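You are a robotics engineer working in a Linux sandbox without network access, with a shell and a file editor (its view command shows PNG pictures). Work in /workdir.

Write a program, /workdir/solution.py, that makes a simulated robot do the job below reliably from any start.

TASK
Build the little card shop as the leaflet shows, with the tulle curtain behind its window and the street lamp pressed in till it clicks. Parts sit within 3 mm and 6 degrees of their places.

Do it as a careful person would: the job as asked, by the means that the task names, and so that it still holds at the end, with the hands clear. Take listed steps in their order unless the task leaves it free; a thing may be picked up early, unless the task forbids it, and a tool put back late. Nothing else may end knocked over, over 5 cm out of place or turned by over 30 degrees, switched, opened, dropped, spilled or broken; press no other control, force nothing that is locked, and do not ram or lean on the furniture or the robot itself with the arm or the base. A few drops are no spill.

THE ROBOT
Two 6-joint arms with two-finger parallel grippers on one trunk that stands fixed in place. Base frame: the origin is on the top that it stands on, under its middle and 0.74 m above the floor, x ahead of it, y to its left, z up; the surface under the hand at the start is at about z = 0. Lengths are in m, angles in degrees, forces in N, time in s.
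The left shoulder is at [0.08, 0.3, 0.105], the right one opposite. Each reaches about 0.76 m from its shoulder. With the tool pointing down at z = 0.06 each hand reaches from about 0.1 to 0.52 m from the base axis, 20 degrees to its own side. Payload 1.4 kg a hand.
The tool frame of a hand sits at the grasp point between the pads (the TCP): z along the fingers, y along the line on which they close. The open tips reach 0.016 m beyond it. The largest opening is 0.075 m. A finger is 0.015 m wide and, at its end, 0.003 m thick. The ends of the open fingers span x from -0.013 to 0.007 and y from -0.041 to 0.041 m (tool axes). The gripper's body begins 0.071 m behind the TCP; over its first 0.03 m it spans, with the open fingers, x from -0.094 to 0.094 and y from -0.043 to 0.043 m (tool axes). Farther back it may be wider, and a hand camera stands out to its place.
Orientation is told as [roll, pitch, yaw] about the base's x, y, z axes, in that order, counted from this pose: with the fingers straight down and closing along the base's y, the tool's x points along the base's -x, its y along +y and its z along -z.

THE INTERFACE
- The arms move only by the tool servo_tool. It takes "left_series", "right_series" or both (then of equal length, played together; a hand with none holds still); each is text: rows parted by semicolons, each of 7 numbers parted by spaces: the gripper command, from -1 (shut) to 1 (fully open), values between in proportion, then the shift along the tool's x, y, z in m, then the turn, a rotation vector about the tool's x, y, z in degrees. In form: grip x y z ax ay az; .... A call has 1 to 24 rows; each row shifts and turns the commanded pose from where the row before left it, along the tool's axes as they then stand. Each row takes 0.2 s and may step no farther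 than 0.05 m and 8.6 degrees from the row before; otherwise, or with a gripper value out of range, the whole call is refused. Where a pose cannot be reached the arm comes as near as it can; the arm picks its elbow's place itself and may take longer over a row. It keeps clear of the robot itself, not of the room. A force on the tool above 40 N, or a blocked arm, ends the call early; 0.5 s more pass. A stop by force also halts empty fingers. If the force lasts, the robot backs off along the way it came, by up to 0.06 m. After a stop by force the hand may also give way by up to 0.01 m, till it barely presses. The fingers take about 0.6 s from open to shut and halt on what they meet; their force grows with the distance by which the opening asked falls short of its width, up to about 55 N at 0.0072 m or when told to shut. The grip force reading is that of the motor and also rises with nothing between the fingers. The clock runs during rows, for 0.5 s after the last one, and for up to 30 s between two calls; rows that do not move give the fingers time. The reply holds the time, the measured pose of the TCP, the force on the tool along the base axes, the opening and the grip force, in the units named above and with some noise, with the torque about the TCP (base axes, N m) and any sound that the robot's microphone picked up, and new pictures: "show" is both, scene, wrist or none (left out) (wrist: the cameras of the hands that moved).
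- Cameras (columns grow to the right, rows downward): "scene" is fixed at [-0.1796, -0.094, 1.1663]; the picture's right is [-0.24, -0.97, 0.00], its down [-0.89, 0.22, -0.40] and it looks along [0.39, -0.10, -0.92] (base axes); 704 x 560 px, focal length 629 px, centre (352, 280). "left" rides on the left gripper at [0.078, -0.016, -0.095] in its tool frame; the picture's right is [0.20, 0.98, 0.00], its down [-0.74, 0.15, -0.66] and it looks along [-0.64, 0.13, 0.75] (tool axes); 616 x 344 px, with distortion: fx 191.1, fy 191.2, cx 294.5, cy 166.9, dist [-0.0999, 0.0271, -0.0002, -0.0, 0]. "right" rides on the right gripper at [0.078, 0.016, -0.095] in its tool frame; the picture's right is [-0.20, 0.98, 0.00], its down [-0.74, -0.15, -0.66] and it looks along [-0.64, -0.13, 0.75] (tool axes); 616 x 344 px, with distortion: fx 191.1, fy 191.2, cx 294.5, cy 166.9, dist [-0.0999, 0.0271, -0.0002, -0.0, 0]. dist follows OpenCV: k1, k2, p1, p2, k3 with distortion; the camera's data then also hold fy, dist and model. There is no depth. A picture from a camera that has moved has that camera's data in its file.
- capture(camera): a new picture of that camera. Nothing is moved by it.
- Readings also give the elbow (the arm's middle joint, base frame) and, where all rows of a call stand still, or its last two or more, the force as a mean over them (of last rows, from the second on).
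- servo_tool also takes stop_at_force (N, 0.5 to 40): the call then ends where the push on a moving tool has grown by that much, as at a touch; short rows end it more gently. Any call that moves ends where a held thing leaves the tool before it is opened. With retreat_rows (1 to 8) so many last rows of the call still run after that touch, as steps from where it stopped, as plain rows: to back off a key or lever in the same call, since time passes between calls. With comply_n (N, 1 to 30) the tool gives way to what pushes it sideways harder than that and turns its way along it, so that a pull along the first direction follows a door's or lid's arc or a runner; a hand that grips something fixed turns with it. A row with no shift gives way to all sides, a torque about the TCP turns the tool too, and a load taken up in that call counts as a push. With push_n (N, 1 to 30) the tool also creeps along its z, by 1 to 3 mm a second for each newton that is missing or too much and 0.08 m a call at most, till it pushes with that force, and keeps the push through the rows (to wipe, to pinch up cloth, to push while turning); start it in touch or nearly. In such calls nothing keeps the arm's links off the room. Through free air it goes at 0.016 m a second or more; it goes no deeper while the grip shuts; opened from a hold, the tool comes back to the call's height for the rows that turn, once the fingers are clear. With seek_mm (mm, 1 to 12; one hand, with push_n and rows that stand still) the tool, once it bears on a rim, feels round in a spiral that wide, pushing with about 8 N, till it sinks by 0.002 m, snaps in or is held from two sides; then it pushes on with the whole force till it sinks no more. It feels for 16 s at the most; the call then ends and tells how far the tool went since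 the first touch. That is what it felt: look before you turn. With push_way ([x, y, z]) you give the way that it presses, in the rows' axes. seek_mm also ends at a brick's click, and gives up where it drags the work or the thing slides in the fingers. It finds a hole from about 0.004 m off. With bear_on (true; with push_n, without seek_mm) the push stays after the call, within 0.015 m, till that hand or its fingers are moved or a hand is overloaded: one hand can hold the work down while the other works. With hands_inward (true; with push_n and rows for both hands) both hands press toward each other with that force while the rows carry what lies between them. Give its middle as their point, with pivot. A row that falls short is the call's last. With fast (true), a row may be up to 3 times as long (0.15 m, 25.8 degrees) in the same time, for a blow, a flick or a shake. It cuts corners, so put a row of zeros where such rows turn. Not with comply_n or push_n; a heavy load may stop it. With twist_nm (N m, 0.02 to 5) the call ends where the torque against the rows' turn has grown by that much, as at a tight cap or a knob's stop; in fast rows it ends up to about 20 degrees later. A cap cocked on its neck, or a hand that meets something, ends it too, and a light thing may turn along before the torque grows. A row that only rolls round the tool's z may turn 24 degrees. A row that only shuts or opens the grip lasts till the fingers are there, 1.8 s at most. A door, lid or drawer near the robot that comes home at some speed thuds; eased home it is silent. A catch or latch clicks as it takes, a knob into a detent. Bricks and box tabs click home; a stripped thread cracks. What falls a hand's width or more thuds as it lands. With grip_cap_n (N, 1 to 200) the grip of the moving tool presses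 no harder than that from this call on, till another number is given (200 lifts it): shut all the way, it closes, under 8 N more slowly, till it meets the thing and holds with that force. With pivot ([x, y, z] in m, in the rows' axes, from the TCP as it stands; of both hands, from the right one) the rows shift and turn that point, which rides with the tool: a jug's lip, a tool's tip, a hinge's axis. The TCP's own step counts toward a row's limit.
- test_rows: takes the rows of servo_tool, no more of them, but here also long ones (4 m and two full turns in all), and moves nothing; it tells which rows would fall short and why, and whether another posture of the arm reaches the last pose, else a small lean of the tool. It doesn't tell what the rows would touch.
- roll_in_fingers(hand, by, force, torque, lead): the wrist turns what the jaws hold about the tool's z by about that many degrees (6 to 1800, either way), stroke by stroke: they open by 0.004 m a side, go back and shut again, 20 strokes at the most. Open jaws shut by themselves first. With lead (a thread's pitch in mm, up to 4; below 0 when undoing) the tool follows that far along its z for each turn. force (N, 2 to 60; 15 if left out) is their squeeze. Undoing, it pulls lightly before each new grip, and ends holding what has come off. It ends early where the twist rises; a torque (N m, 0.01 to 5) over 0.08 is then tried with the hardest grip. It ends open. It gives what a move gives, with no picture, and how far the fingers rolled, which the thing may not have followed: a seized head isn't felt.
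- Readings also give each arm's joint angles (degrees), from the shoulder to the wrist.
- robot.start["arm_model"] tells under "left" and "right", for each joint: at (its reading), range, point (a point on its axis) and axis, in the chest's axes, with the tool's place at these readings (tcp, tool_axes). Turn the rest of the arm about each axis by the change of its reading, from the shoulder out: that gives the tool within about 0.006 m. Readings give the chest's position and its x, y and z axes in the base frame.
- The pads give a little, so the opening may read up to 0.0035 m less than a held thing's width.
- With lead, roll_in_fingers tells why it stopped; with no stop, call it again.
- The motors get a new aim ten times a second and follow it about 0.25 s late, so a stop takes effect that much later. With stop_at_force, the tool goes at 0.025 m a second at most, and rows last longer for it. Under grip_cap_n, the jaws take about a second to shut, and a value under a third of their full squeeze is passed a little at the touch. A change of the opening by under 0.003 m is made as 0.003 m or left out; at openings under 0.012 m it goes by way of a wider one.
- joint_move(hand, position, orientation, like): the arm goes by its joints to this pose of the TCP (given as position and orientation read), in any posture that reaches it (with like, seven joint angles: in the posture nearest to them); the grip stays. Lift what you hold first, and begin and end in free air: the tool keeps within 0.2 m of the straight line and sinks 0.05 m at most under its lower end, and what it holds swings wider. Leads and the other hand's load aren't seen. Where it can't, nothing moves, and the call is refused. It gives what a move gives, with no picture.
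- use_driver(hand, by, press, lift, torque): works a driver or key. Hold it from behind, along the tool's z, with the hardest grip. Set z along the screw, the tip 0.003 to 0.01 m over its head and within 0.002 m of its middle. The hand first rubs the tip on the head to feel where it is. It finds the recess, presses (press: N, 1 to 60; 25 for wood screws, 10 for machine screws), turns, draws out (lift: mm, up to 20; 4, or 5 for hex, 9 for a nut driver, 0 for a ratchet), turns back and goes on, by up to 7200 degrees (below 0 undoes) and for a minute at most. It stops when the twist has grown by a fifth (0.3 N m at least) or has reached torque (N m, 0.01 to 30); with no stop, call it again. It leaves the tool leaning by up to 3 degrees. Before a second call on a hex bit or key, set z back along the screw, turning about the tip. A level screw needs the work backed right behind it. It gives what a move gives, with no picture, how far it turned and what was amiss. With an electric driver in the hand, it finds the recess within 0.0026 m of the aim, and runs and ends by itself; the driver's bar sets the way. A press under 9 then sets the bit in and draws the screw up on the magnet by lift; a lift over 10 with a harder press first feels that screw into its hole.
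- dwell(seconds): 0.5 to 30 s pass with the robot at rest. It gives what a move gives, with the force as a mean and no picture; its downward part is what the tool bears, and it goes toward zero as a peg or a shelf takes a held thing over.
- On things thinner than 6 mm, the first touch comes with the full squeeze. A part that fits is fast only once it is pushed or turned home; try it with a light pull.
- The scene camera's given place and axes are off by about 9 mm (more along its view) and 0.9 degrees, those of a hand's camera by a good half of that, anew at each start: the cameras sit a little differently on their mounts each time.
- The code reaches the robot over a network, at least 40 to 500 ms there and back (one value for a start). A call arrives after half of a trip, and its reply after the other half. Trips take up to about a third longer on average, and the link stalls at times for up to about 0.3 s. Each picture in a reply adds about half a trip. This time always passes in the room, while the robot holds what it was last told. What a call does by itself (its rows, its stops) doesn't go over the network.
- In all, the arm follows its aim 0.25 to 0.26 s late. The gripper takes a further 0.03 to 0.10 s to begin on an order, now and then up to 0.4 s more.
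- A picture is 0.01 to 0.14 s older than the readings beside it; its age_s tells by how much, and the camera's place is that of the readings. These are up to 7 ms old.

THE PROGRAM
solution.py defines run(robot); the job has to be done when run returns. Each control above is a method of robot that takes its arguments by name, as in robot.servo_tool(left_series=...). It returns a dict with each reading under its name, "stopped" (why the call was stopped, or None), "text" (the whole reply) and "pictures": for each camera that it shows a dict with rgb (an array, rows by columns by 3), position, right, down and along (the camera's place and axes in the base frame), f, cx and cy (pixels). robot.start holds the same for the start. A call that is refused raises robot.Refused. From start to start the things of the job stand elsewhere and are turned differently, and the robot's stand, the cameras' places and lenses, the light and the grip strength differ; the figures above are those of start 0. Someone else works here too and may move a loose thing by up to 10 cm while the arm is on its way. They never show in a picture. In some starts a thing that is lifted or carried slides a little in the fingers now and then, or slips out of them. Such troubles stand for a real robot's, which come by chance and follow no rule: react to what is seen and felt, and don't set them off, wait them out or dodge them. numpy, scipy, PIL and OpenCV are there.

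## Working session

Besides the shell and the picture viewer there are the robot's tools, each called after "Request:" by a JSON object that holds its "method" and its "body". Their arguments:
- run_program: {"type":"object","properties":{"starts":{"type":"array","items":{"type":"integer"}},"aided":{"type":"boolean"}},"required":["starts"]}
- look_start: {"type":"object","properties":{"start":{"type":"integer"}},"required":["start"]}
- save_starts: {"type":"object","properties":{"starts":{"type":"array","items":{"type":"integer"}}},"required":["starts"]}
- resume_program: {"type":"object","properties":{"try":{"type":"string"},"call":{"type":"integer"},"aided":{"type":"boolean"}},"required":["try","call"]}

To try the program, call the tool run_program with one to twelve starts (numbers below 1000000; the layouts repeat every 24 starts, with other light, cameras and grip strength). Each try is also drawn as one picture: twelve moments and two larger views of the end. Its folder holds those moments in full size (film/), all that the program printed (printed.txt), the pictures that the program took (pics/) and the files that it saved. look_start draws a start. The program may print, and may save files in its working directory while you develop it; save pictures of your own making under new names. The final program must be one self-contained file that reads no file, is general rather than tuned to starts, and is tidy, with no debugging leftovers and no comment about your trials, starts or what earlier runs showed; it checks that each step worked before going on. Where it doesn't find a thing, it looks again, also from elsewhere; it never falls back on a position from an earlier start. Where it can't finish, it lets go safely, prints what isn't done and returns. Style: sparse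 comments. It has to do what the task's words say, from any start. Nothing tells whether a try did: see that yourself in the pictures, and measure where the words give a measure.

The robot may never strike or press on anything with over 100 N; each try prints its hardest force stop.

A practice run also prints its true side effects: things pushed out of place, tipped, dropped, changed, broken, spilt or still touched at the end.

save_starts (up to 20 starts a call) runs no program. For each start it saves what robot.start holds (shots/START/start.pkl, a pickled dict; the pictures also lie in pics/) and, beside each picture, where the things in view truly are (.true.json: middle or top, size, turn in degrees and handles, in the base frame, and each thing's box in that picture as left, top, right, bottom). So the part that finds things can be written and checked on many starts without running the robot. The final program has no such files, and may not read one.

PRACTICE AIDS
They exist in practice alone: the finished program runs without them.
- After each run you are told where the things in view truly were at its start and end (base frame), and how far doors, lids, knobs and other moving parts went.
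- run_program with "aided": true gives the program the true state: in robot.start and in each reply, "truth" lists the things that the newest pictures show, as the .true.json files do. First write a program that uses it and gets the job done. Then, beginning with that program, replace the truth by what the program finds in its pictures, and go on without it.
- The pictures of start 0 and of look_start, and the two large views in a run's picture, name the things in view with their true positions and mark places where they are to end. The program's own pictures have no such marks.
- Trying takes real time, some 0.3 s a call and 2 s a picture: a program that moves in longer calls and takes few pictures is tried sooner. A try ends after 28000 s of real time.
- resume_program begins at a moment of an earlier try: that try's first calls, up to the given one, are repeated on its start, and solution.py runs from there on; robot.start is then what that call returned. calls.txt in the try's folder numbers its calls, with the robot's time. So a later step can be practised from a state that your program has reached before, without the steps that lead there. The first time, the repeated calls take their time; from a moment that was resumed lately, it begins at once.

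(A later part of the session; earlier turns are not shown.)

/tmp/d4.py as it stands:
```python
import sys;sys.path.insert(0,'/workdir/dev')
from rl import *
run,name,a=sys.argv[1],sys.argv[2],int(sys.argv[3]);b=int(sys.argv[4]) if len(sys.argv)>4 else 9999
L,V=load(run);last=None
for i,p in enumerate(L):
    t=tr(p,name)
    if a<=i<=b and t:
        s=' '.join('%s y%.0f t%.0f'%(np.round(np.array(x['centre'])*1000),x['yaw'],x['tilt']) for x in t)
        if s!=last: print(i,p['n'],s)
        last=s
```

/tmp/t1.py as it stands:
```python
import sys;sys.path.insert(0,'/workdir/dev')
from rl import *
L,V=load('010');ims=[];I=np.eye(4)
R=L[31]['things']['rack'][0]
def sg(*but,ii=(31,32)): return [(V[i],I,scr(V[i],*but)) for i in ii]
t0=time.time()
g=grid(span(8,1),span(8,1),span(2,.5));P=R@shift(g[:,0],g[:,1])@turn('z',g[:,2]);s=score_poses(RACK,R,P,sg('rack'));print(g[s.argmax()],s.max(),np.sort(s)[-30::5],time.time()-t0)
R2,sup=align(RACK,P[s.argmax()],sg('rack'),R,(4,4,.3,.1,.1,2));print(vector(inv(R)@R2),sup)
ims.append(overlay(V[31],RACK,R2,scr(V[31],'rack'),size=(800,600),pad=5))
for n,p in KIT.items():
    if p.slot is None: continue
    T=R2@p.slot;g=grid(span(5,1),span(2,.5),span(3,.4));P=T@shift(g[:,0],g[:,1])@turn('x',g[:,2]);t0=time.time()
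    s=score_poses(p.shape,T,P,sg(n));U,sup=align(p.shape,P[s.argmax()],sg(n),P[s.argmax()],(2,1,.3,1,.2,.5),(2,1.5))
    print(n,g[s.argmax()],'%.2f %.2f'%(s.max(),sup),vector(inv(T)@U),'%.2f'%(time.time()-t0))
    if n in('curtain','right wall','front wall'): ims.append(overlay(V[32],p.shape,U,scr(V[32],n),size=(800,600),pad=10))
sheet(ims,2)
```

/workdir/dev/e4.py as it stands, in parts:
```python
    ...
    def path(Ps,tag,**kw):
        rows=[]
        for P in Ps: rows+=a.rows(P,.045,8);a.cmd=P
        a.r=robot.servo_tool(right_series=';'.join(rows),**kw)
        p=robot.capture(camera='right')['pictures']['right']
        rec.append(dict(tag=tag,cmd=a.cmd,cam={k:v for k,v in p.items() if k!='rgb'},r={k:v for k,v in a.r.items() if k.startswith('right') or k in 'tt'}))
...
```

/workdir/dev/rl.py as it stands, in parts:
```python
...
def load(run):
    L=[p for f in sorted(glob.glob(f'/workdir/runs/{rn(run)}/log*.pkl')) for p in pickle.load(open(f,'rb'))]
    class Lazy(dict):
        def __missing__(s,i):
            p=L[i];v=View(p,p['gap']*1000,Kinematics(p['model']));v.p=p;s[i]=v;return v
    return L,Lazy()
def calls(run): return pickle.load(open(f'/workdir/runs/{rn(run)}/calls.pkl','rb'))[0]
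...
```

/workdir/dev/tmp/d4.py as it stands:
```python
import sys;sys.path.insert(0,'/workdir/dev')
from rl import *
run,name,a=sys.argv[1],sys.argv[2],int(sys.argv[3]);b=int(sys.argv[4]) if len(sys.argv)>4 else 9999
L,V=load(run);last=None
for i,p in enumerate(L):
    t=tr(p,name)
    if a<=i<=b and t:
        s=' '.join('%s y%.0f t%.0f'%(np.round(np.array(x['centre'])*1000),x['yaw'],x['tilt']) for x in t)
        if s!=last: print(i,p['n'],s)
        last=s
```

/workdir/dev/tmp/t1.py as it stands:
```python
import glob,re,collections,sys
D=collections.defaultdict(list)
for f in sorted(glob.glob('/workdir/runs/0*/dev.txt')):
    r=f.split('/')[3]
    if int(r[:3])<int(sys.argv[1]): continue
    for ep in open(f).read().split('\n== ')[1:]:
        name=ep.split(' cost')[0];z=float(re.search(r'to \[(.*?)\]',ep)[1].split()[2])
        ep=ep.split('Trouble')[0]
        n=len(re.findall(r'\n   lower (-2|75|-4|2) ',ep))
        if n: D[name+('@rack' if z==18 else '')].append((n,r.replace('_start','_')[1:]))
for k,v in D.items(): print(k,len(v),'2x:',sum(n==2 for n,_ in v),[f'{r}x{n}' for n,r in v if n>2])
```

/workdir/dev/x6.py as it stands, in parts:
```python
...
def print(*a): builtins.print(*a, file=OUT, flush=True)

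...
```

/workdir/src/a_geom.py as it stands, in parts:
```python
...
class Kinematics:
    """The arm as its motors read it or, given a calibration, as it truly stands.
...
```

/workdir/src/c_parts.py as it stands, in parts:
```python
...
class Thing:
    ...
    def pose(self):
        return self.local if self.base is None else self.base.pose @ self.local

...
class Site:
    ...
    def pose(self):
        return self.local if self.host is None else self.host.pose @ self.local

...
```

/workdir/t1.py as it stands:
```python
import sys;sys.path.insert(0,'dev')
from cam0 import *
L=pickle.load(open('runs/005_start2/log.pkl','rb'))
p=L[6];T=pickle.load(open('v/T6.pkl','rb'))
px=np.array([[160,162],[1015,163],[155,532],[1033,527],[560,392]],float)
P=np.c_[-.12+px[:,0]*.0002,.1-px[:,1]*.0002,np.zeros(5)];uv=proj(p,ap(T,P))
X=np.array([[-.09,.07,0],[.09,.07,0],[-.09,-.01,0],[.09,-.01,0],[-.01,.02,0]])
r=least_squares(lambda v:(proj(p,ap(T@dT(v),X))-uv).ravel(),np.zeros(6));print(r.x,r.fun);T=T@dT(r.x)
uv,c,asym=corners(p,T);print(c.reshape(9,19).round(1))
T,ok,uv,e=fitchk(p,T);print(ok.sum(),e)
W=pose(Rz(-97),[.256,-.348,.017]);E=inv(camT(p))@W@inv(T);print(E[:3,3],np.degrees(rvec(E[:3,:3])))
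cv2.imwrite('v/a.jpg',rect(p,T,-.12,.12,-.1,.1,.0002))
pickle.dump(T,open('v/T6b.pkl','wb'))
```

View /tmp/o.png

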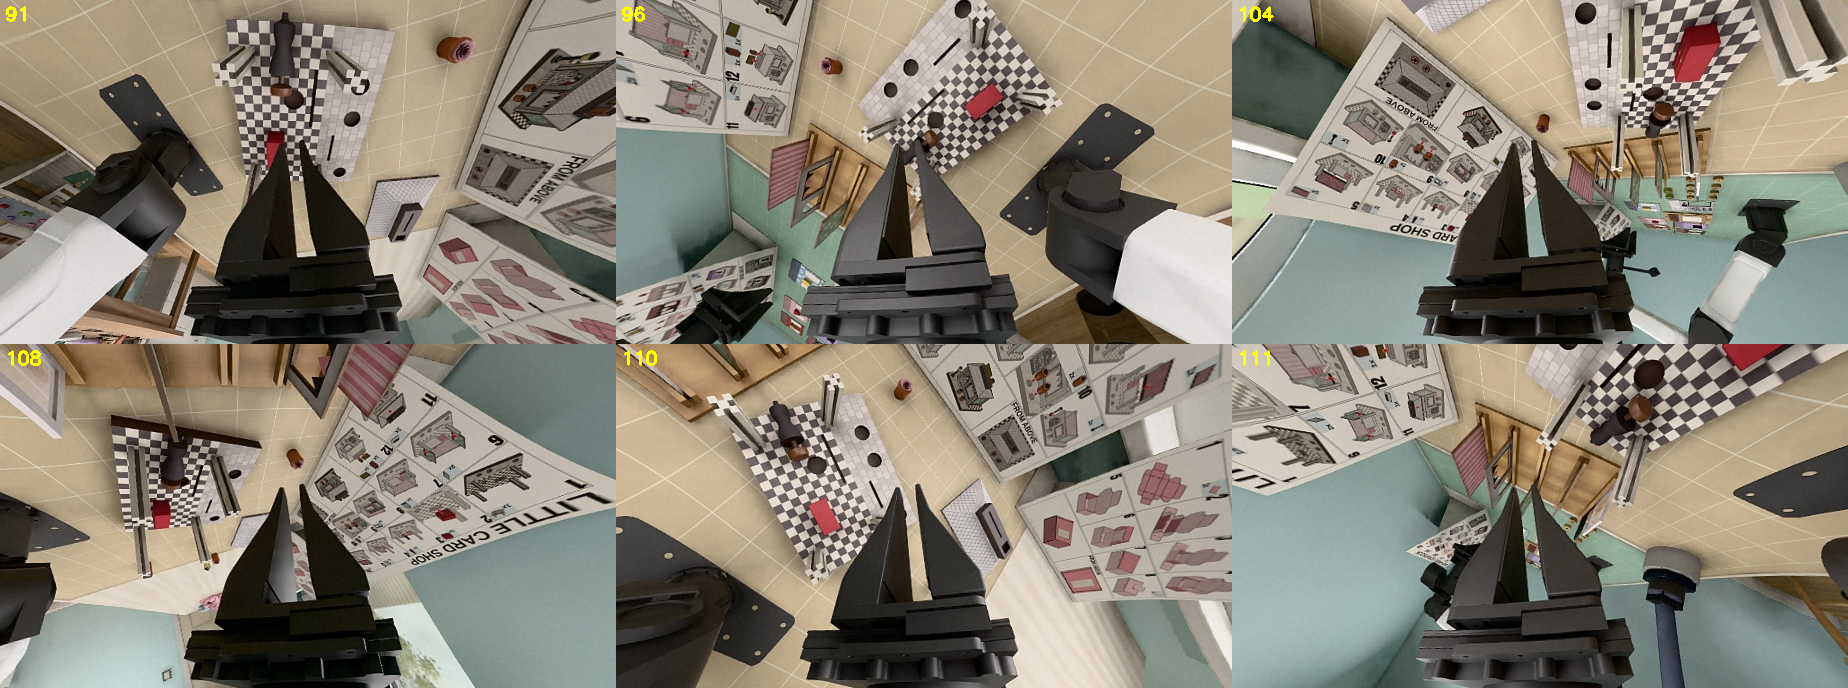

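```bash
cd /workdir && grep -v "stops so far" runs/057_start70/dev.txt | cut -c1-200 | awk '/== counter/{p=1} /== curtain/{p=0} p' | head -70
```

```text
== counter cost 0.7 tilt -10 [ 0.  0. 31.] to [-34.  34.  16.] pic 39 call 92
   locate counter 39 0.86 [  17.13 -792.73    0.11   36.  ]
   locate counter 40 0.83 [  17.16 -792.93    0.22   35.94]
   take [-4.31  0.15 -0.18 -0.1  -0.23  0.01] [-4.31  0.15 -0.18 -0.1  -0.23  0.01]
   gap 19.2 force 55 call 107
   plinth [ 350.92 -493.7    -0.14  -65.9 ] [103.   580.67 232.82  95.     4.93]
   plinth [ 351.12 -494.76   -0.35  -66.01] [ 66.   395.01 150.74  59.     5.94]
   plinth [ 350.78 -495.09   -0.11  -66.09] [ 62.   354.12 137.46  56.     6.61]
   lower -2 [ 0.09  0.07  5.23  0.1  -0.07  0.02] F [2.8, -1.2, 8.9]
   lower 22 [ 0.74  0.61 19.8   0.41 -0.56 -0.03] F [0.4, -0.2, -1.1]
   lower -2 [-0.62 -0.24  5.35 -0.01  0.03  0.14] F [2.5, -2.2, 8.4]
   lower 22 [ 1.16  1.73 20.01  0.3  -0.35  0.09] F [0.0, 0.3, -2.0]
   lower -2 [ 0.08 -4.23  5.39 -0.08  0.01  0.16] F [1.0, -1.3, 7.2]
   lower 12 [ 1.4  -3.43 11.35  0.23 -0.38  0.1 ] F [-0.5, -0.8, -0.8]
   plinth [ 350.98 -495.29   -0.06  -66.11] [ 64.   392.36 138.32  54.     6.77]
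   lower -2 [-0.21  0.06  5.14  0.23 -0.16  0.12] F [2.0, -2.0, 8.7]
   lower 12 [ 0.89  0.53  9.65  0.24 -0.27 -0.08] F [0.0, -0.2, -1.9]
   lower -2 [-1.87 -0.53 -0.8  -0.17  0.21 -0.  ] F [0.1, 1.0, 1.0]
   press 6 [-2.34  0.73 -2.95  0.02  0.22 -0.14] F [-0.6, 0.2, 7.3]
 examine counter 0.64 [ 0.2 -0.1 -0.   0.  -0.1 -0.6] TRUE [  -0.39    0.15    0.   -180.  ] tilt 0 pic 48 1
== dress form cost 0.1 tilt -0 [ 0.  0. 54.] to [26. 14. 16.] pic 48 call 168
   locate dress form 48 0.67 [ 177.34 -730.36    0.49    0.  ]
   locate dress form 49 0.64 [ 176.76 -730.69    0.59    0.  ]
Trouble with the dress form: stopped in row 1 (right hand): the force on the tool passed its limit at 40 N (the readings are from after the stop); the commanded pose is now the measured one.
 recover 185 50
== dress form cost 0.1 tilt -0 [ 0.  0. 54.] to [26. 14. 16.] pic 50 call 189
   locate dress form 50 0.64 [ 178.66 -727.29    0.61    0.  ]
   locate dress form 51 0.61 [ 178.24 -727.63    0.64    0.  ]
   take [-0.7   0.03  1.71  1.54  0.11  0.  ] [-0.7   0.03  1.71  1.54  0.11  0.  ]
   gap 17.5 force 54 call 204
   plinth [ 350.19 -493.66    0.06  -65.88] [117.   603.2  283.18 115.     5.  ]
   plinth [ 349.72 -495.04   -0.15  -66.08] [ 90.   501.75 241.85  82.     5.97]
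   plinth [ 350.21 -495.38    0.3   -66.07] [ 79.   481.64 234.58  70.     5.93]
   lower -2 [ 1.85 -0.49  2.22 -0.28 -0.18  0.33] F [0.7, 0.6, 1.4]
   press 6 [ 3.29  1.52 -2.22  0.1  -0.41  0.43] F [0.1, 0.4, 4.0]
 examine dress form 0.52 [ 0.8  1.6  0.2 -0.4  0.4 -0. ] TRUE [ -0.44   0.14  -0.   163.  ] tilt 0 pic 58 1
```

```bash
cd /workdir && grep -v "stops so far" runs/057_start70/dev.txt | cut -c1-170 | awk '/== right pot/{p=1} /== lamp/{p=0} p' | grep -v "lower 12" | head -50; python dev/tmp/t1.py | tail -30
```

```text
== right pot cost 4.0 tilt -40 [ 0.  0. 27.] to [ 46. -58.  16.] pic 137 call 596
   locate right pot 137 0.62 [ 321.68 -858.35   -0.03    0.  ]
Trouble with the right pot: the right pot is not where it was.
 recover 600 139
   search right pot 0.73 0.43 tilt 0
   locate right pot 144 0.45 [ 322.91 -854.72    0.08   -0.  ]
== right pot cost 4.0 tilt -40 [ 0.  0. 27.] to [ 46. -58.  16.] pic 145 call 617
   locate right pot 145 0.72 [ 323.47 -859.12    0.21   -0.  ]
   locate right pot 146 0.56 [ 323.2  -859.08    0.39   -0.  ]
   take [-0.12  0.15 -0.72 -0.12  0.49  0.01] [-0.12  0.15 -0.72 -0.12  0.49  0.01]
   gap 21.4 force 55 call 631
   plinth [ 351.51 -492.56    0.24  -65.52] 0.78
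   plinth [ 350.64 -494.58    0.01  -65.87] 0.83
   plinth [ 350.55 -495.37    0.15  -65.93] 0.83
   lower -2 [ 2.35 -2.04  5.79 -0.99 -1.2  -0.24] F [-0.9, -2.3, 7.3]
   lower 22 [ 4.53 -1.09 16.82  0.23 -0.82  0.06] F [0.1, -0.5, -1.3]
   lower -2 [-0.36 -0.51  6.01 -0.6  -0.07 -0.12] F [-1.1, -1.4, 7.1]
   lower 22 [ 1.57  0.28 17.76  0.41 -0.73 -0.09] F [0.1, 0.6, -0.5]
   lower -2 [ 3.46  3.86  6.   -0.22 -0.83 -0.39] F [-1.3, -1.7, 8.6]
   load 152 0.33 0.38 [ 0.75 -0.25  7.  ] 
   plinth [ 351.36 -493.88    0.32  -65.76] 0.85
   lower -2 [-0.75 -1.19  5.14 -0.35 -0.31 -0.53] F [-2.0, -0.5, 7.9]
   lower -2 [ 0.72 -2.08  5.24 -0.04 -0.32 -0.14] F [-2.4, 0.7, 6.5]
   lower -2 [-0.6   1.21  5.75  0.16 -0.79 -0.48] F [-0.3, -2.0, 7.8]
   load 153 0.30 0.37 [2. 0. 9.] 
   plinth [ 351.29 -494.06    0.2   -65.7 ] 0.85
   lower -2 [ 1.85  0.79  5.83 -0.31 -0.74 -0.44] F [-0.9, -2.6, 6.8]
   lower -2 [-1.02 -1.97  5.62  0.16 -0.36 -0.37] F [-2.1, -2.5, 8.2]
   lower -2 [ 2.95 -2.29  5.51 -0.26 -0.36 -0.21] F [0.6, -1.4, 5.8]
   load 154 0.27 0.34 [2.25 0.   9.  ] 
   plinth [ 350.93 -494.79    0.38  -65.85] 0.86
   lower -2 [-2.95 -0.14  5.49 -0.35  0.08 -0.14] F [-1.6, -1.1, 6.7]
   lower -2 [ 3.02 -0.52  5.31 -0.05 -0.45 -0.18] F [-1.0, -2.7, 6.8]
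   lower -2 [-1.6   0.28  5.47  0.08 -0.86 -0.39] F [-1.7, -2.3, 7.4]
   plinth [ 351.25 -494.52    0.5   -65.78] 0.83
   lower -2 [-0.76  1.5   5.38 -0.23 -0.04 -0.09] F [-1.5, 0.5, 4.9]
   lower -2 [ 1.44 -2.42  4.93 -0.2  -0.18 -0.2 ] F [-1.2, -2.3, 5.8]
   lower -2 [ 3.84 -4.14  4.16 -0.25 -0.13  0.05] F [-0.1, -1.1, 5.6]
   load 156 0.21 0.31 [ 2.25 -0.25  9.  ] SLID
   plinth [ 351.1  -494.83    0.41  -65.82] 0.85
   lower -2 [-2.03  1.04  6.23 -0.59  0.39 -0.05] F [-0.7, 0.2, 4.4]
Trouble with the right pot: it would not go in.
 recover 818 157
   plinth [ 351.09 -492.78   -0.21  -65.68] [ 55.   168.51  98.2   49.     9.41]
   lower -3 [-0.59  0.32 -1.07  0.11 -0.    0.08] F [1.1, -0.2, 3.3]
== right pot cost 1.3 tilt -0 [ 0.  0. 27.] to [ 46. -58.  16.] pic 163 call 839
   locate right pot 163 0.63 [  97.37 -615.61    0.01 -113.54]
   locate right pot 164 0.64 [  97.69 -616.      0.   -113.54]
   take [-0.66  0.11  1.3   0.76 -0.26 -0.  ] [-0.66  0.11  1.3   0.76 -0.26 -0.  ]
   gap 21.4 force 55 call 852Traceback (most recent call last):
  File "/workdir/dev/tmp/t1.py", line 5, in <module>
    if int(r[:3])<int(sys.argv[1]): continue
                      ~~~~~~~~^^^
IndexError: list index out of range
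```

```bash
cd /workdir && cat > dev/tmp/cl.py <<'E'
import sys;sys.path.insert(0,'/workdir/dev')
from rl import *
C=calls(sys.argv[1]);a,b=int(sys.argv[2]),int(sys.argv[3])
L,V=load(sys.argv[1]);m=Kinematics(L[-1]['model'])
np.set_printoptions(precision=1,suppress=True,linewidth=200)
for c in C:
    if a<=c['n']<=b:
        q=np.array(c['q']);T=m.pose(q);A=m.pose(np.array(c['aim'])+c['sag'])
        print(c['n'],c['kind'][:6],'pos',T[:3,3],'aim-pos',(A-T)[:3,3],'F',c['force'],'gap',c['gap'],c['opts'],(c['stopped'] or '')[:50],c['extra'] or '')
E
python dev/tmp/cl.py 57_70 172 190 | cut -c1-300; python dev/tmp/d4.py 57_70 'dress form' 40 53; python dev/tmp/t1.py 50 | tail -40; python dev/tmp/v5.py 57_70 48 49 50
```

```text
173 servo_ pos [ 176.6 -728.9   50.5] aim-pos [-0.5 -0.8 -0.1] F [0.4, -4.4, 1.0] gap 0.0391 {'stop_at_force': 15}  
174 servo_ pos [ 176.6 -728.4   50. ] aim-pos [-0.  -0.5  0.5] F [-0.3, 1.8, 0.7] gap 0.0391 {}  
175 servo_ pos [ 178.1 -731.    55.7] aim-pos [-1.1 -0.8  4.4] F [1.1, -2.7, -0.4] gap 0.0391 {'stop_at_force': 15}  
176 servo_ pos [ 177.8 -728.9   51.5] aim-pos [ 0.3 -2.   4.2] F [-1.1, 4.4, -0.9] gap 0.0391 {}  
177 servo_ pos [ 176.2 -729.2   52.1] aim-pos [-1.8 -3.5  7.4] F [-0.1, 0.5, -0.8] gap 0.0391 {'stop_at_force': 15}  
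178 servo_ pos [ 177.4 -728.6   50.3] aim-pos [-1.2 -0.5  1.9] F [1.6, -3.1, 1.4] gap 0.0391 {}  
179 servo_ pos [ 176.3 -730.1   55.1] aim-pos [-0.6 -1.8  4.8] F [1.4, -2.1, 0.1] gap 0.0391 {'stop_at_force': 15}  
180 servo_ pos [ 176.  -728.2   51.9] aim-pos [ 0.3 -1.9  3.2] F [0.1, 3.3, -1.4] gap 0.0391 {}  
181 servo_ pos [ 178.  -728.9   52.7] aim-pos [-0.1 -4.8  7.3] F [0.5, 0.3, -0.7] gap 0.0391 {'stop_at_force': 15}  
182 servo_ pos [ 178.2 -727.4   50.9] aim-pos [-0.2 -1.5  1.8] F [0.0, -2.8, 1.0] gap 0.0391 {}  
183 servo_ pos [ 176.8 -728.    50.6] aim-pos [-1.2 -4.8  9.3] F [0.3, -0.5, -0.5] gap 0.0391 {'stop_at_force': 15}  
184 servo_ pos [ 178.1 -728.    49. ] aim-pos [-1.2 -0.   1.6] F [0.4, -3.0, 0.5] gap 0.0391 {}  
40 96 [ 173. -736.   35.] y47 t0
50 193 [ 173. -734.   35.] y54 t0
52 201 [ 172. -733.   35.] y54 t2
53 204 [ 171. -731.  159.] y54 t10
counter 23 2x: 1 ['50_46x7', '57_70x5']
dress form 24 2x: 0 ['57_68x16']
curtain 26 2x: 2 ['54_65x4', '56_66x4', '56_67x6']
rear wall 24 2x: 0 ['56_67x4', '57_70x4']
left wall 22 2x: 1 []
right wall 25 2x: 0 ['57_69x4', '57_69x6']
gate 22 2x: 3 []
front wall 29 2x: 1 ['52_53x5']
left pot 21 2x: 2 ['50_46x9']
right pot 23 2x: 0 ['52_52x4', '54_65x7', '57_70x16']
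lamp 20 2x: 1 ['50_48x4', '57_70x4', '57_71x5']
roof 21 2x: 0 []
chimney 21 2x: 1 []
sign 20 2x: 1 ['52_53x5']
front wall@rack 2 2x: 1 ['57_69x4']Traceback (most recent call last):
  File "/workdir/dev/tmp/cl.py", line 8, in <module>
    q=np.array(c['q']);T=m.pose(q);A=m.pose(np.array(c['aim'])+c['sag'])
               ~^^^^^
KeyError: 'q'
```

View /tmp/o.png

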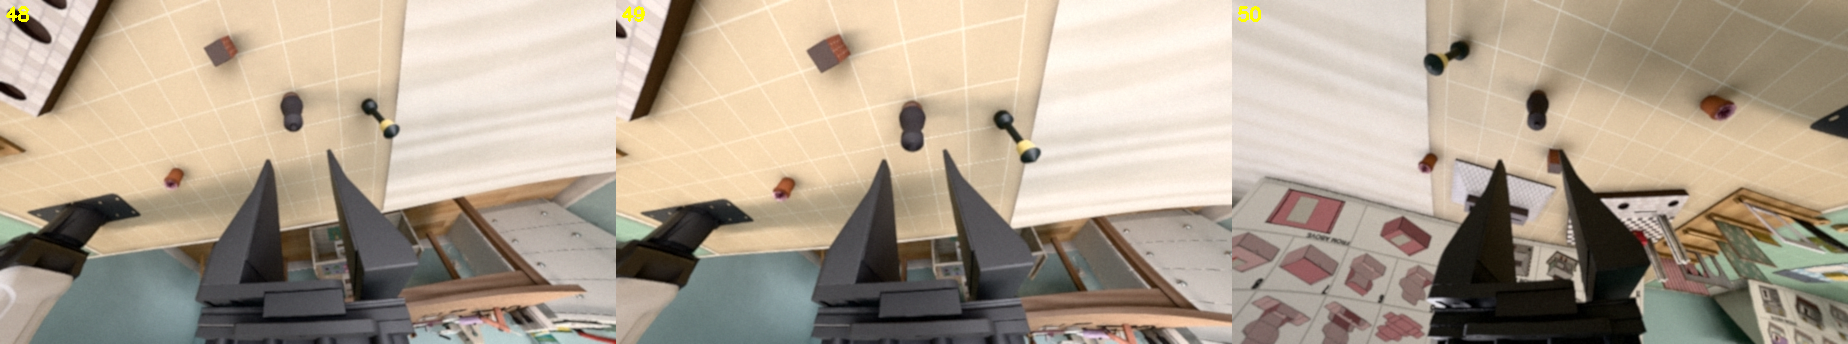

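```bash
cd /workdir && sed -n 1,167p src/d_view.py; cat src/e_search.py; grep -h "stops so far" runs/057_start70/dev.txt | head -1 | cut -c1-300
```

```text
# ---------------------------------------------------------------- pictures

def sample(image, uv):
    flat = uv.reshape(-1, 2).astype(np.float32)
    rows = np.pad(flat, ((0, 1024 - len(flat) % 1024), (0, 0))).reshape(-1, 1024, 2)
    out = cv2.remap(image, rows, None, cv2.INTER_LINEAR, borderMode=cv2.BORDER_REPLICATE)
    return out.reshape((-1,) + image.shape[2:])[:len(flat)].reshape(uv.shape[:-1] + image.shape[2:])


def steepest(image):
    return np.percentile(np.hypot(*np.gradient(image)), 99.5) + 1e-3


class View:
    """One picture of the hand camera."""

    def __init__(self, picture, gap, model):
        self.rgb = picture['rgb'].astype(np.float32)
        self.grey = self.rgb.mean(2)
        self.light = (self.rgb / 255) ** 2.2
        self.sharpness = steepest(self.grey) / steepest(cv2.GaussianBlur(self.grey, (0, 0), 1.5))
        self.focal = np.array([picture['f'], picture.get('fy', picture['f'])])
        self.centre = np.array([picture['cx'], picture['cy']])
        self.dist = np.asarray(picture.get('dist', np.zeros(5)))
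        told = shift(*np.asarray(picture['position']) * 1000)
        told[:3, :3] = np.transpose([picture['right'], picture['down'], picture['along']])
        self.q = MOTORS.joints(frame(vector(told)) @ inv(MOUNT))
        self.gap, self.board, self.tints, self.fields = gap, None, None, {}
        self.place(model)

    def place(self, model):
        self.shoulder, *_, self.hand = model.links(self.q)
        self.camera = self.hand @ model.mount
        self.fingers = hand_shape(round(self.gap)), self.hand

    def warp(self, xy):
        k1, k2, p1, p2, k3 = self.dist
        x, y = xy[..., 0], xy[..., 1]
        r = np.minimum(x * x + y * y, 6)
        gain = 1 + r * (k1 + r * (k2 + r * k3))
        return np.stack([x * gain + 2 * p1 * x * y + p2 * (r + 2 * x * x),
                         y * gain + 2 * p2 * x * y + p1 * (r + 2 * y * y)], -1)

    def pixel(self, X):
        """Pixels of points in the camera's frame."""
        xy = np.clip(X[..., :2] / np.maximum(X[..., 2:], 1e-3), -9, 9)
        return np.where(X[..., 2:] > 5, self.warp(xy) * self.focal + self.centre, -99)

    def ray(self, uv):
        xy = seen = (uv - self.centre) / self.focal
        for _ in range(15):
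            xy = xy + .8 * (seen - self.warp(xy))
        return np.concatenate([xy, np.ones_like(xy[..., :1])], -1)

    def inside(self, uv, border=3):
        return ((uv > border) & (uv < np.array(self.grey.shape[::-1]) - 1 - border)).all(-1)

    def on_plane(self, uv, z):
        d = self.ray(uv) @ self.camera[:3, :3].T
        return self.camera[:3, 3] + d * (z - self.camera[2, 3]) / np.minimum(d[..., 2:], -1e-3)

    def hidden(self, X, screens, grow=1.):
        """Which of the world points X lie behind one of the (shape, pose) screens."""
        out = np.zeros(len(X), bool)
        for shape, T in screens:
            local = apply(inv(T), np.vstack([self.camera[:3, 3], X]))
            out |= shape.hides(local[0], local[1:], grow)
        return out

    def outline(self, shape, T, screens=()):
        """Points on the edges of a shape that can be seen from here, and their directions."""
        eye = (inv(T) @ self.camera)[:3, 3]
        front = ((eye - shape.points) * shape.normals).sum(-1) > 0
        k = np.flatnonzero((front[0] != front[1]) | (front[0] & shape.sharp))
        k = k[self.inside(self.pixel(apply(inv(self.camera) @ T, shape.points[k])))]
        k = k[~shape.hides(eye, shape.points[k], -.1)]
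        k = k[~self.hidden(apply(T, shape.points[k]), screens)]
        return shape.points[k], shape.along[k]

    def project_edges(self, T, points, along):
        """Pixel, normal and length in the picture of each piece of edge."""
        T = inv(self.camera) @ T
        uv = self.pixel(apply(T, points))
        way = self.pixel(apply(T, points + along)) - uv
        return uv, unit(way[..., ::-1] * [1, -1]), np.linalg.norm(way, axis=-1)

    def edge_field(self, blur):
        """Each pixel's edge as a vector at twice its angle, of length 1 on a clear edge's crest."""
        if blur not in self.fields:
            gy, gx = np.gradient(cv2.GaussianBlur(self.light ** .4, (0, 0), blur), axis=(0, 1))
            crest = cv2.dilate((gx * gx + gy * gy).sum(2), np.ones((2 * round(2 * blur) + 1,) * 2))
            field = np.dstack([(gx * gx - gy * gy).sum(2), 2 * (gx * gy).sum(2)])
            self.fields[blur] = field / (crest + (.025 / blur) ** 2)[..., None]
        return self.fields[blur]

    def find_edges(self, uv, normal, reach):
        """Offset along each normal of the likeliest edge, and its contrast from 0 to 1."""
        steps = np.arange(-reach - 1.5, reach + 1.6, .5)
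        line = uv[:, None] + normal[:, None] * steps[:, None]
        side = normal[:, None, ::-1] * [.7, -.7]
        light = sum(sample(self.light, line + k * side) for k in (-1, 0, 1)) / 3
        light = (light[:, :-2] + 2 * light[:, 1:-1] + light[:, 2:]) / 4
        scale = (light.mean(1, keepdims=True) + .01) ** .6
        slope = np.linalg.norm((light[:, 2:] - light[:, :-2]) / scale, axis=2)
        a, b, c, at = slope[:, :-2], slope[:, 1:-1], slope[:, 2:], steps[3:-3]
        contrast = np.where((b >= a) & (b > c), b * b / (b * b + (.05 * self.sharpness) ** 2), 0)
        best = (contrast * np.exp(-(at / reach) ** 2)).argmax(1)
        a, b, c, contrast = (x[np.arange(len(uv)), best] for x in (a, b, c, contrast))
        return at[best] + .25 * np.clip((c - a) / (2 * b - a - c + 1e-9), -1, 1), contrast


def score_poses(shape, T, poses, sights, blur=.7):
    """How well a shape's outline, as it shows at T, lies on edges at each of the poses near T."""
    score, total = np.zeros(len(poses)), 5.
    for view, carrier, screens in sights:
        points, along = view.outline(shape, carrier @ T, screens)
        k = slice(None, None, len(points) // 150 + 1)
        uv, normal, length = view.project_edges(carrier @ poses, points[k], along[k] * k.step)
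        (a, b), (x, y) = np.moveaxis(sample(view.edge_field(blur), uv), -1, 0), np.moveaxis(normal, -1, 0)
        length = np.median(length, 0)
        score += (a * (x * x - y * y) + 2 * b * x * y).clip(-.2) @ length
        total += length.sum()
    return score / total


def align(shape, T, sights, prior, spread, reaches=(4, 2.5, 1.5), about=np.eye(4)):
    """Fits a shape's pose to edges in pictures.

    Each sight is (view, carrier, screens), with the shape at carrier @ T. The fit is drawn
    toward the pose prior by the spread of the six coordinates of the shape's frame about.
    Gives the pose and the share of the outline that lies on an edge.
    """
    nudges, support = frame(.05 * np.eye(6)), 0.
    for reach in reaches:
        rows = []
        for view, carrier, screens in sights:
            points, along = view.outline(shape, carrier @ T, screens)
            if len(points):
                uv, normal, length = view.project_edges(carrier @ T, points, along)
                moved = view.pixel(apply(inv(view.camera) @ carrier @ T @ nudges, points))
                rows.append(np.c_[((moved - uv) * normal).sum(-1).T / .05,
                                  np.transpose(view.find_edges(uv, normal, reach)), length])
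        if not rows:
            return T, 0.
        rows = np.vstack(rows)
        J, (offset, contrast, length) = rows[:, :6], rows[:, 6:].T
        off = vector(inv(prior @ about) @ T @ about)
        P = (vector(inv(prior @ about) @ T @ nudges @ about) - off).T / .05 / np.reshape(spread, (6, 1))
        step = np.zeros(6)
        for scale in np.array([1, .6, .4, .3, .3]) * reach:
            weight = contrast * length / (1 + ((offset - J @ step) / scale) ** 2) ** 2
            step = np.linalg.solve(J.T * weight @ J + P.T @ P, J.T * weight @ offset - P.T @ (off / spread))
        T = T @ frame(step)
        support = (contrast * (np.abs(offset - J @ step) < .7)) @ length / (length.sum() + 5)
    return T, support


def fit(shape, T, sights, ranges, spread, blur=.7, about=np.eye(4)):
    """Tries all offsets from T that the six ranges make in the frame about, and aligns the best."""
    offsets = grid(*ranges)
    poses = T @ about @ frame(offsets) @ inv(about)
    best = poses[(score_poses(shape, T, poses, sights, blur) - 1e-6 * np.abs(offsets).sum(1)).argmax()]
    return align(shape, best, sights, T, spread, (2 + 1.5 * blur, 2, 1.5), about)




# ---------------------------------------------------------------- searching the table

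CELL = 3
TABLE = grid(range(-180, 480, CELL), range(-900, 90, CELL), [0]).reshape(220, 330, 3)


def tints(view):
    """Each pixel's shade, redness and blueness against the bare table; NaN on the hand itself."""
    hand = np.zeros(view.grey.shape, np.uint8)
    for rings in view.fingers[0].lofts:
        for piece in zip(rings, rings[1:]):
            X = apply(inv(view.camera) @ view.hand, np.linspace(*piece, 6).reshape(-1, 3))
            if X[:, 2].min() > 5:
                cv2.fillConvexPoly(hand, cv2.convexHull(view.pixel(X).astype(np.int32)), 1)
    hand = cv2.dilate(hand, np.ones((9, 9))) > 0
    colour = np.where(hand[..., None], np.nan, np.log(view.rgb + 10))
    uv = view.pixel(apply(inv(view.camera), TABLE[60:210:4, 80:280:4].reshape(-1, 3)))
    mat = sample(colour, uv[view.inside(uv)])
    mat = mat[mat[:, 0] - mat[:, 2] > .12]
    if len(mat) < 20:
        return colour * np.nan
    mat = np.median(mat[mat[:, 1] >= np.median(mat[:, 1]) - .3], 0)
    return (colour - mat) @ np.float32([[0, 1, 0], [1, -1, -1], [0, 0, 1]])


def likeness(views, X, colour):
    """How well, from 0 to 1, the pictures agree that the points X have a colour."""
    votes, total = 0., .5
    for view in views:
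        if view.tints is None:
            view.tints = tints(view)
        local = apply(inv(view.camera), X.reshape(-1, 3))
        uv = view.pixel(local)
        k = view.inside(uv)
        vote = np.full(len(uv), np.nan)
        vote[k] = np.exp(-(((sample(view.tints, uv[k]) - colour[:3]) / colour[3:]) ** 2).sum(1) / 4)
        weight = np.isfinite(vote) / (1 + (np.linalg.norm(local, axis=1) / 400) ** 4)
        votes, total = votes + np.nan_to_num(vote) * weight, total + weight
    return (votes / total).reshape(X.shape[:-1]).astype(np.float32)


def colour_peaks(paint, views, yaws, allowed, count):
    """The likeliest poses on the table for a thing with coloured points, and their scores."""
    maps = {}
    scores = np.zeros((len(yaws),) + TABLE.shape[:2], np.float32)
    for point, colour in paint:
        key = round(point[2]), colour
        if key not in maps:
            maps[key] = np.log(likeness(views, TABLE + [0, 0, point[2]], colour) + .08)
        for score, (x, y, _) in zip(scores, apply(turn('z', yaws), [point])[:, 0] / CELL):
            score += cv2.warpAffine(maps[key], np.float32([[1, 0, -y], [0, 1, -x]]), score.shape[::-1],
                                    borderValue=-2.5)
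    best, peaks = np.exp(scores.max(0) / len(paint)) * allowed, []
    for _ in range(count):
        i, j = np.unravel_index(best.argmax(), best.shape)
        peaks.append((best[i, j], shift(*TABLE[i, j]) @ turn('z', yaws[scores[:, i, j].argmax()])))
        best[np.linalg.norm(TABLE - TABLE[i, j], axis=2) < 25] = 0
    return peaks
   !! call 185 stopped in row 1 (right hand): the force on the tool passed its limit at 40 N (the readings are from after the stop); the commanded pose is now the measured one ['stops so far: 1, the hardest at 40 N', 'stopped in row 1 (right hand): the force on the tool passed its limit at 40 N (the
```

```bash
cd /workdir && cat src/b_shape.py dev/off.py; cat dev/x7.py
```

```text
# ---------------------------------------------------------------- shapes

def box(x0, x1, y0, y1, z0, z1):
    return np.array([oblong(x0, x1, y0, y1, z) for z in (z0, z1)])


def oblong(x0, x1, y0, y1, z):
    return np.array([(x0, y0, z), (x1, y0, z), (x1, y1, z), (x0, y1, z)], float)


def circle(r, z, x=0., y=0., sides=24):
    a = np.arange(sides) * 2 * np.pi / sides
    return np.stack([x + r * np.cos(a), y + r * np.sin(a), z + 0 * a], -1)


def lathe(*profile):
    return np.array([circle(r, z) for r, z in profile])


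def upright(outline, y):
    return np.array([(x, y, z) for x, z in outline], float)


def panel(outline, thickness=3.):
    return np.array([upright(outline, y) for y in (thickness / 2, -thickness / 2)])


class Shape:
    """Solids lofted through convex rings, and marks (closed outlines) on their faces."""

    def __init__(self, lofts, marks=(), step=1.5):
        edges, self.pieces, self.lofts, self.marks = [], [], lofts, marks
        for rings in lofts:
            beside = np.roll(rings, -1, 1)
            sides = unit(np.cross(beside[1:] - rings[:-1], rings[1:] - beside[:-1]))
            axis = unit(np.cross(rings[0] - rings[0].mean(0), beside[0] - rings[0]).sum(0))
            cap = np.tile(axis, (1, rings.shape[1], 1))
            faces = np.concatenate([-cap, sides, cap])
            edges.append(np.concatenate([rings, beside, faces[:-1], faces[1:]], -1))
            edges.append(np.concatenate([rings[:-1], rings[1:], np.roll(sides, 1, 1), sides], -1))
            for low, high, n in zip(rings, rings[1:], sides):
                if (high[0] - low[0]) @ axis > .01:
                    n, corners = np.vstack([n, -axis, axis]), np.vstack([low, high])
                    middle = corners.mean(0)
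                    self.pieces.append((n, (corners @ n.T).max(0), middle,
                                        np.linalg.norm(corners - middle, axis=1).max()))
        for outline, normal in marks:
            n = np.tile(normal, (len(outline), 1))
            edges.append(np.hstack([outline, np.roll(outline, -1, 0), n, n]))
        marked = sum(len(outline) for outline, _ in marks)
        a, b, n1, n2 = np.split(np.vstack([e.reshape(-1, 12) for e in edges]), 4, 1)
        sharp = ((n1 * n2).sum(1) < .8) | (np.arange(len(a)) >= len(a) - marked)
        length = np.linalg.norm(b - a, axis=1)
        count = np.ceil(length / step).astype(int)
        k = np.repeat(np.arange(len(a)), count)
        t = np.concatenate([(np.arange(c) + .5) / max(c, 1) for c in count])
        self.points = a[k] + (b - a)[k] * t[:, None]
        self.along = (b - a)[k] / count[k, None]
        self.normals, self.sharp = np.stack([n1[k], n2[k]]), sharp[k]
        self.corners = np.vstack([rings.reshape(-1, 3) for rings in lofts])
        self.low, self.high = self.corners.min(0), self.corners.max(0)
        solid = np.vstack([self.corners, self.points[k < len(a) - marked]])
        self.hull = solid[np.unique(np.round(solid / 4), axis=0, return_index=True)[1]]

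    def depth(self, eye, X, grow):
        """How far along the sight lines from the eye to X the shape is met, as a share of them."""
        ray = X - eye
        length = np.linalg.norm(ray, axis=1)
        ray, met = ray / length[:, None], length.copy()
        for n, d, middle, radius in self.pieces:
            ahead = np.clip(ray @ (middle - eye), 0, length)
            k = np.flatnonzero(np.linalg.norm(eye + ray * ahead[:, None] - middle, axis=1)
                               < radius + 2 * abs(grow))
            rate = ray[k] @ n.T + 1e-12
            t = (d + grow - n @ eye) / rate
            enter = np.where(rate < 0, t, 0).max(1)
            met[k] = np.where(enter < np.minimum(np.where(rate > 0, t, 1e9).min(1), met[k]), enter, met[k])
        return met / length

    def hides(self, eye, X, grow):
        return self.depth(eye, X, grow) < 1

    def distance(self, X, limit=30.):
        out = np.full(X.shape[:-1], limit, float)
        near = ((X > self.low - limit) & (X < self.high + limit)).all(-1)
        if near.any():
            X = X[near].T
            out[near] = np.min([(n @ X - d[:, None]).max(0) for n, d, _, _ in self.pieces], 0)
        return np.minimum(out, limit)


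def joined(placed):
    """One shape from (shape, pose) pairs."""
    if len(placed) == 1:
        return placed[0][0]
    return Shape([apply(T, rings) for shape, T in placed for rings in shape.lofts],
                 [(apply(T, outline), T[:3, :3] @ n) for shape, T in placed for outline, n in shape.marks], step=3)


def separation(shape, poses, obstacles):
    """Least distance between a shape at each of the poses and the (shape, pose) obstacles."""
    out = np.full(len(poses), 30.)
    for other, T in obstacles:
        local = inv(T) @ poses
        corners = apply(local, shape.corners)
        near = np.flatnonzero(((corners.max(1) > other.low - 30) & (corners.min(1) < other.high + 30)).all(1))
        for k in (near[i:i + 40] for i in range(0, len(near), 40)):
            out[k] = np.min([out[k], other.distance(apply(local[k], shape.hull)).min(1),
                             shape.distance(apply(inv(local[k]), other.hull)).min(1)], 0)
    return out
"""offline builder from a logged picture or snapshot"""
from rl import *
class Fake:
    start=pickle.load(open('/workdir/shots/0/start.pkl','rb'))
    def servo_tool(self,**k): return dict(self.start,stopped=None,text="")
    def test_rows(self,**k): return {'text':'ok'}
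def from_pic(p):
    b=Builder(Fake());b.margin=14;b.arm.model=Kinematics(p['model']);b.arm.q=b.arm.aim=p['q'];b.arm.gap=b.arm.opening=p['gap']*1000
    th=p['things'];b.plinth.put(th['plinth'][0]);b.rack.put(th['rack'][0])
    for t in b.parts:
        T,loc=th[t.name]
        if loc is not None: t.base,t.local,b.load=b.arm,loc,t
        elif np.linalg.norm((T-t.home.pose)[:3,3])<12: t.put(T,t.home.host);t.seated=True
        elif t.slot and abs(T[2,3]-6)<3: t.put(T,b.rack)
        else: t.put(T)
    b.by={t.name:t for t in b.parts}
    return b
def from_state(run,n):
    S=pickle.load(open(f'/workdir/runs/{rn(run)}/calls.pkl','rb'))[1];S=S[min(S,key=lambda k:abs(k-n))]
    b=Builder(Fake());a=b.arm;b.margin=14;a.model=Kinematics(S['model']);vars(a).update(S['arm']);a.q=a.aim
    by={t.name:t for t in [b.plinth,b.rack]+b.parts};b.by=dict(by);by['arm']=a;by[None]=None
    for n,(base,local) in S['things'].items(): by[n].base,by[n].local=by[base],local
    b.load=by[S['load']]
    for n,f in S['flags'].items(): by[n].seated,by[n].dropped=f[:2]
    return b

# drop injection
DROP = {'counter', 'dress form', 'left pot', 'right pot', 'lamp', 'roof', 'chimney'}
ARMED = [None]; PHASE = ['']; RNG = [None]
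def phase(name, label, cls=Builder):
    f = getattr(cls, name)
    def g(self, *a, **k):
        if RNG[0] is None: RNG[0] = np.random.default_rng(int(abs(self.arm.q.sum()) * 1000))
        if name == 'lift' and self.load.name in DROP:
            DROP.discard(self.load.name); ARMED[0] = RNG[0].choice(['lift', 'lift', 'line_up']), 0
            ARMED[0] = [ARMED[0][0], 1 if ARMED[0][0] == 'lift' else int(RNG[0].random() < .4)]
        PHASE[0] = label
        try: return f(self, *a, **k)
        finally: PHASE[0] = ''
    setattr(cls, name, g)
phase('lift', 'lift'); phase('line_up', 'line_up')
_send3 = Arm.send
def _send4(self, path, **o):
    path = np.reshape(path, (-1, 6))
    if ARMED[0] and ARMED[0][0] == PHASE[0] and (len(path) > 2 or PHASE[0] == 'lift'):
        ARMED[0][1] -= 1
        if ARMED[0][1] < 0:
            ARMED[0] = None; k = int(RNG[0].integers(len(path) // 3, len(path)))
            _send3(self, path[:k + 1]); b = B[0]
            print('DROP', b.load.name, PHASE[0], b.load.pose[:3, 3].round(0))
            self.opening = self.gap + 6; _send3(self, self.aim); self.opening = 0; _send3(self, self.aim)
            raise Trouble('dropped')
    return _send3(self, path, **o)
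Arm.send = _send4
_work = Builder.work
def _work2(self, due):
    for _ in range(6):
        try: return _work(self, due)
        except Trouble as t:
            part = due(); print('GIVE UP', t)
            if self.load or part.name == 'roof': raise
            self.missing, self.unchecked = [], []; self.parts.remove(part); self.recover(None)
Builder.work = _work2
_find = Builder.find
def _find2(self, thing):
    try: _find(self, thing)
    finally:
        if thing.name in NAMES and TRUTH.get(NAMES[thing.name]):
            t = min((t for _, t in TRUTH[NAMES[thing.name]]), key=lambda t: np.linalg.norm(np.array(t['centre']) * 1000 - thing.middle))
            c = apply(self.plinth.pose @ inv(TRUTH['shop plinth'][0][0]), [np.array(t['centre']) * 1000])[0]
            print('FOUND off %.0f z %.0f/%.0f tilt %.0f/%d pic %d' % (np.linalg.norm(c - thing.middle), thing.middle[2], c[2], tilt_of(thing.pose), t['tilt'], len(LOG)))
Builder.find = _find2
```

```bash
cd /workdir && cat dev/hook.py | head -120; cat dev/x6.py; nproc
```

```text
# ================================================================ dev
import pickle, time
np.set_printoptions(precision=2, suppress=True, linewidth=170)
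LOG = []; TAG = ['']; TRUTH = {}
NAMES = {'counter': 'little shop counter', 'dress form': 'little dress form', 'lamp': 'little street lamp', 'roof': 'lattice roof',
         'chimney': 'brick chimney', 'left pot': 'little rose pot', 'right pot': 'little rose pot', 'curtain': 'tulle curtain',
         'rear wall': 'striped rear wall', 'left wall': 'short side wall', 'right wall': 'short side wall', 'gate': 'arched gate',
         'front wall': 'shop front wall', 'sign': 'roof sign', 'plinth': 'shop plinth'}
B = [None]


def note_truth(r):
    d = {}
    for t in r.get('truth') or []:
        T = shift(t['centre'][0] * 1000, t['centre'][1] * 1000, t['foot_top_z'][0] * 1000) @ turn('z', t['yaw'])
        if not any(np.linalg.norm(T - U) < 3 for U, _ in d.get(t['name'], [])):
            d.setdefault(t['name'], []).append((T, t))
    TRUTH.update(d)
    return d


def _look(self):
    r = self.robot.capture(camera='right'); p = dict(r['pictures']['right']); note_truth(r); b = B[0]
    v = View(p, self.gap, self.model); v.index = len(LOG)
    p.update(tag=TAG[0], gap=self.gap / 1000, truth=r.get('truth'), q=self.q, aim=self.aim, model=self.model.values,
             things={t.name: (t.pose, t.local if t is b.load else None) for t in [b.plinth, b.rack] + b.parts if t.local is not None and (t.base is not b.rack or b.rack.local is not None)}, n=COUNT[0], site=b.site.pose if b.load else None, shown=getattr(b, 'shown', None))
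    LOG.append(p)
    return v
Arm.look = _look


def true_in_plinth(name, near=None):
    P = TRUTH['shop plinth'][0][0]
    l = [(vector(inv(P) @ T)[[0, 1, 2, 5]], t['tilt']) for T, t in TRUTH.get(NAMES[name], [])]
    return l if near is None or not l else min(l, key=lambda x: np.linalg.norm(x[0][:2] - near[:2, 3]))


def extra(r):
    return [l[:230] for l in r['text'].split('\n') if not l.startswith(('left', 'chest', 'right_', 't:', 'truth', 'right joints'))]


CALLS = []; STATES = {}; RESUME = None; COUNT = [0]


class Spy:
    def __init__(self, robot): self._r = robot
    def __getattr__(self, k):
        f = getattr(self._r, k)
        if k not in ('servo_tool', 'capture', 'joint_move', 'dwell', 'test_rows'): return f
        def g(**kw):
            COUNT[0] += 1
            r = f(**kw)
            if k not in ('capture', 'test_rows'):
                CALLS.append(dict(n=COUNT[0], kind=k, tag=TAG[0], t=r['t'], force=r['right_ft_force'], torque=r['right_wrist_torque'], gap=r['right_finger_gap'], extra=extra(r), stopped=r['stopped'],
                                  joints=r['right_joint angles'], opts={a: v for a, v in kw.items() if a != 'right_series'}))
                if r['stopped'] or CALLS[-1]['extra']: print('   !! call', COUNT[0], r['stopped'], CALLS[-1]['extra'])
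            return r
        return g


_send = Arm.send
def _send2(self, path, **o):
    r = _send(self, path, **o); CALLS[-1].update(aim=self.aim.copy(), q=self.q.copy(), sag=self.sag.copy())
    return r
Arm.send = _send2


def snapshot(b):
    a = b.arm
    STATES[COUNT[0]] = pickle.loads(pickle.dumps(dict(n=COUNT[0], tag=TAG[0], model=a.model.values, arm={k: getattr(a, k) for k in ('aim', 'sag', 'opening', 'in_step', 'clicked')}, load=b.load and b.load.name,
        b={k: v for k, v in vars(b).items() if k in ('shown', 'grip', 'margin', 'grasp', 'twist', 'shaken', 'roomy')}, unchecked=[p.name for p in b.unchecked], imprint=vars(b.imprint) if b.load else None, flags={t.name: (t.seated, t.dropped, t.sway, t.bias, t.settings) for t in b.parts}, truth=TRUTH,
        things={t.name: ('arm' if t.base is a else t.base and t.base.name, t.local) for t in [b.plinth, b.rack] + b.parts},
        site=b.load and (b.site.host and b.site.host.name, b.site.mouth, b.site.depth, b.site.attitude))))
    return COUNT[0]


def restore(b, S):
    a = b.arm; a.model = Kinematics(S['model']); vars(a).update(S['arm']); vars(b).update(S['b']); COUNT[0] = S['n']; TRUTH.update(S['truth'])
    by = {t.name: t for t in [b.plinth, b.rack] + b.parts}; by['arm'] = a; by[None] = None
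    for n, (base, local) in S['things'].items(): by[n].base, by[n].local = by[base], local
    if S['site']: b.site = Site(by[S['site'][0]], *S['site'][1:])
    b.load = by[S['load']]; b.unchecked = [by[n] for n in S.get('unchecked', [])]
    for n, f in S['flags'].items(): by[n].seated, by[n].dropped, by[n].sway, by[n].bias, by[n].settings = f
    b.origin = Site(None, (0, 0, 0), 0)
    if b.load: b.imprint = Imprint.__new__(Imprint); vars(b.imprint).update(S['imprint'])


def save():
    for i in range(0, min(len(LOG), 500), 50): pickle.dump(LOG[i:i + 50], open('log%03d.pkl' % i, 'wb'))
    pickle.dump((CALLS, STATES), open('calls.pkl', 'wb'))

import builtins
def print(*a): builtins.print(*a, file=OUT, flush=True)

def wrap_print(name, show, cls=Builder, before=False):
    f = getattr(cls, name)
    def g(self, *a, **k):
        if before: show(self, *a)
        r = f(self, *a, **k)
        if not before: show(self, *a)
        return r
    setattr(cls, name, g)
def rel(b): return vector(inv(b.site.pose) @ (b.load.pose if b.load else b.arm.pose))
def F(b): return b.arm.reply['right_ft_force']
def truth_of(b, part):
    if not TRUTH or 'shop plinth' not in TRUTH or part.base is b.rack: return ''
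    want = inv(b.plinth.pose) @ part.home.pose; want[2, 3] -= 2.5 * (part.home.host is not b.plinth); t = true_in_plinth(part.name, want)
    return 'TRUE %s tilt %s' % (t[0] - vector(want)[[0, 1, 2, 5]], t[1]) if len(t) else ''
def show_load(b, v):
    d = getattr(b.imprint, 'dbg', None); b.imprint.dbg = None
    if d and d[1] > d[0] + .04: print('   load', len(LOG) - 1, '%.2f %.2f' % d[:2], d[2], 'SLID' if d[1] >= d[0] + .1 else '')
wrap_print('lower', lambda b, h: print('   lower %.0f' % h, rel(b), 'F', F(b)))
wrap_print('wedge', lambda b: print('   wedge', rel(b), 'F', F(b)))
wrap_print('straddle', lambda b, p, g: print('   straddle', vector(inv(p.pose @ g) @ b.arm.pose), p.bias))
wrap_print('check_load', show_load)
wrap_print('track_plinth', lambda b, v: print('   plinth', vector(b.plinth.pose)[[0, 1, 2, 5]], np.array(v.dbg).round(2)))
wrap_print('locate', lambda b, t, *a: print('   locate', t.name, len(LOG) - 1, '%.2f' % b.support, vector(t.pose)[[0, 1, 2, 5]]))
wrap_print('search', lambda b, t, *a: print('   search', t.name, '%.2f %.2f' % b.found, '' if t.local is None else 'tilt %.0f' % tilt_of(t.pose)))
wrap_print('press', lambda a, p, f: print('   press', f, rel(B[0]), 'F', F(B[0])), Arm)
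wrap_print('close_on', lambda b, p, g, r: print('==', p.name, 'cost %.1f' % b.cost, 'tilt %.0f' % np.degrees(np.arcsin(g[2, 0])), g[:3, 3], 'to', np.round(b.site.mouth), 'pic', len(LOG), 'call', COUNT[0]), before=True)
wrap_print('lift', lambda b, d: print('   gap %.1f force %.0f' % (b.arm.gap, b.arm.reply['right_grip_force']), 'call', snapshot(b)))
wrap_print('take', lambda b, p, g: print('   take', vector(b.shown @ g), vector(p.local @ g)))
wrap_print('examine', lambda b, p: print(' examine', p.name, '%.2f' % b.seen[0], b.seen[1].round(1), truth_of(b, p), 'pic', len(LOG), np.round(b.seen[2], 2)))
wrap_print('click_in', lambda b, l: (b.arm.look(), print(' clicked', truth_of(b, l))))
wrap_print('advance', lambda b, p: (TAG.__setitem__(0, p.name), snapshot(b)), before=True)
wrap_print('recover', lambda b, t: print(' recover', COUNT[0], len(LOG)), before=True)
wrap_print('survey', lambda b: TAG.__setitem__(0, 'survey'), before=True)
_init = Builder.__init__
def _init2(self, robot):
    _init(self, robot); B[0] = self
    if RESUME: restore(self, RESUME); self.survey = lambda: None
Builder.__init__ = _init2
_run = run


def run(robot):
    global OUT; OUT = open('dev.txt', 'w')
    try:
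        _run(Spy(robot)); B[0].arm.look(); import resource; print('t', B[0].arm.reply['t'], 'MB', resource.getrusage(0).ru_maxrss // 1024, 'cpu %.0f' % time.process_time())
    except Exception:
        import traceback; print('CRASH', traceback.format_exc())
    finally:
        save(); OUT.close()
2
```

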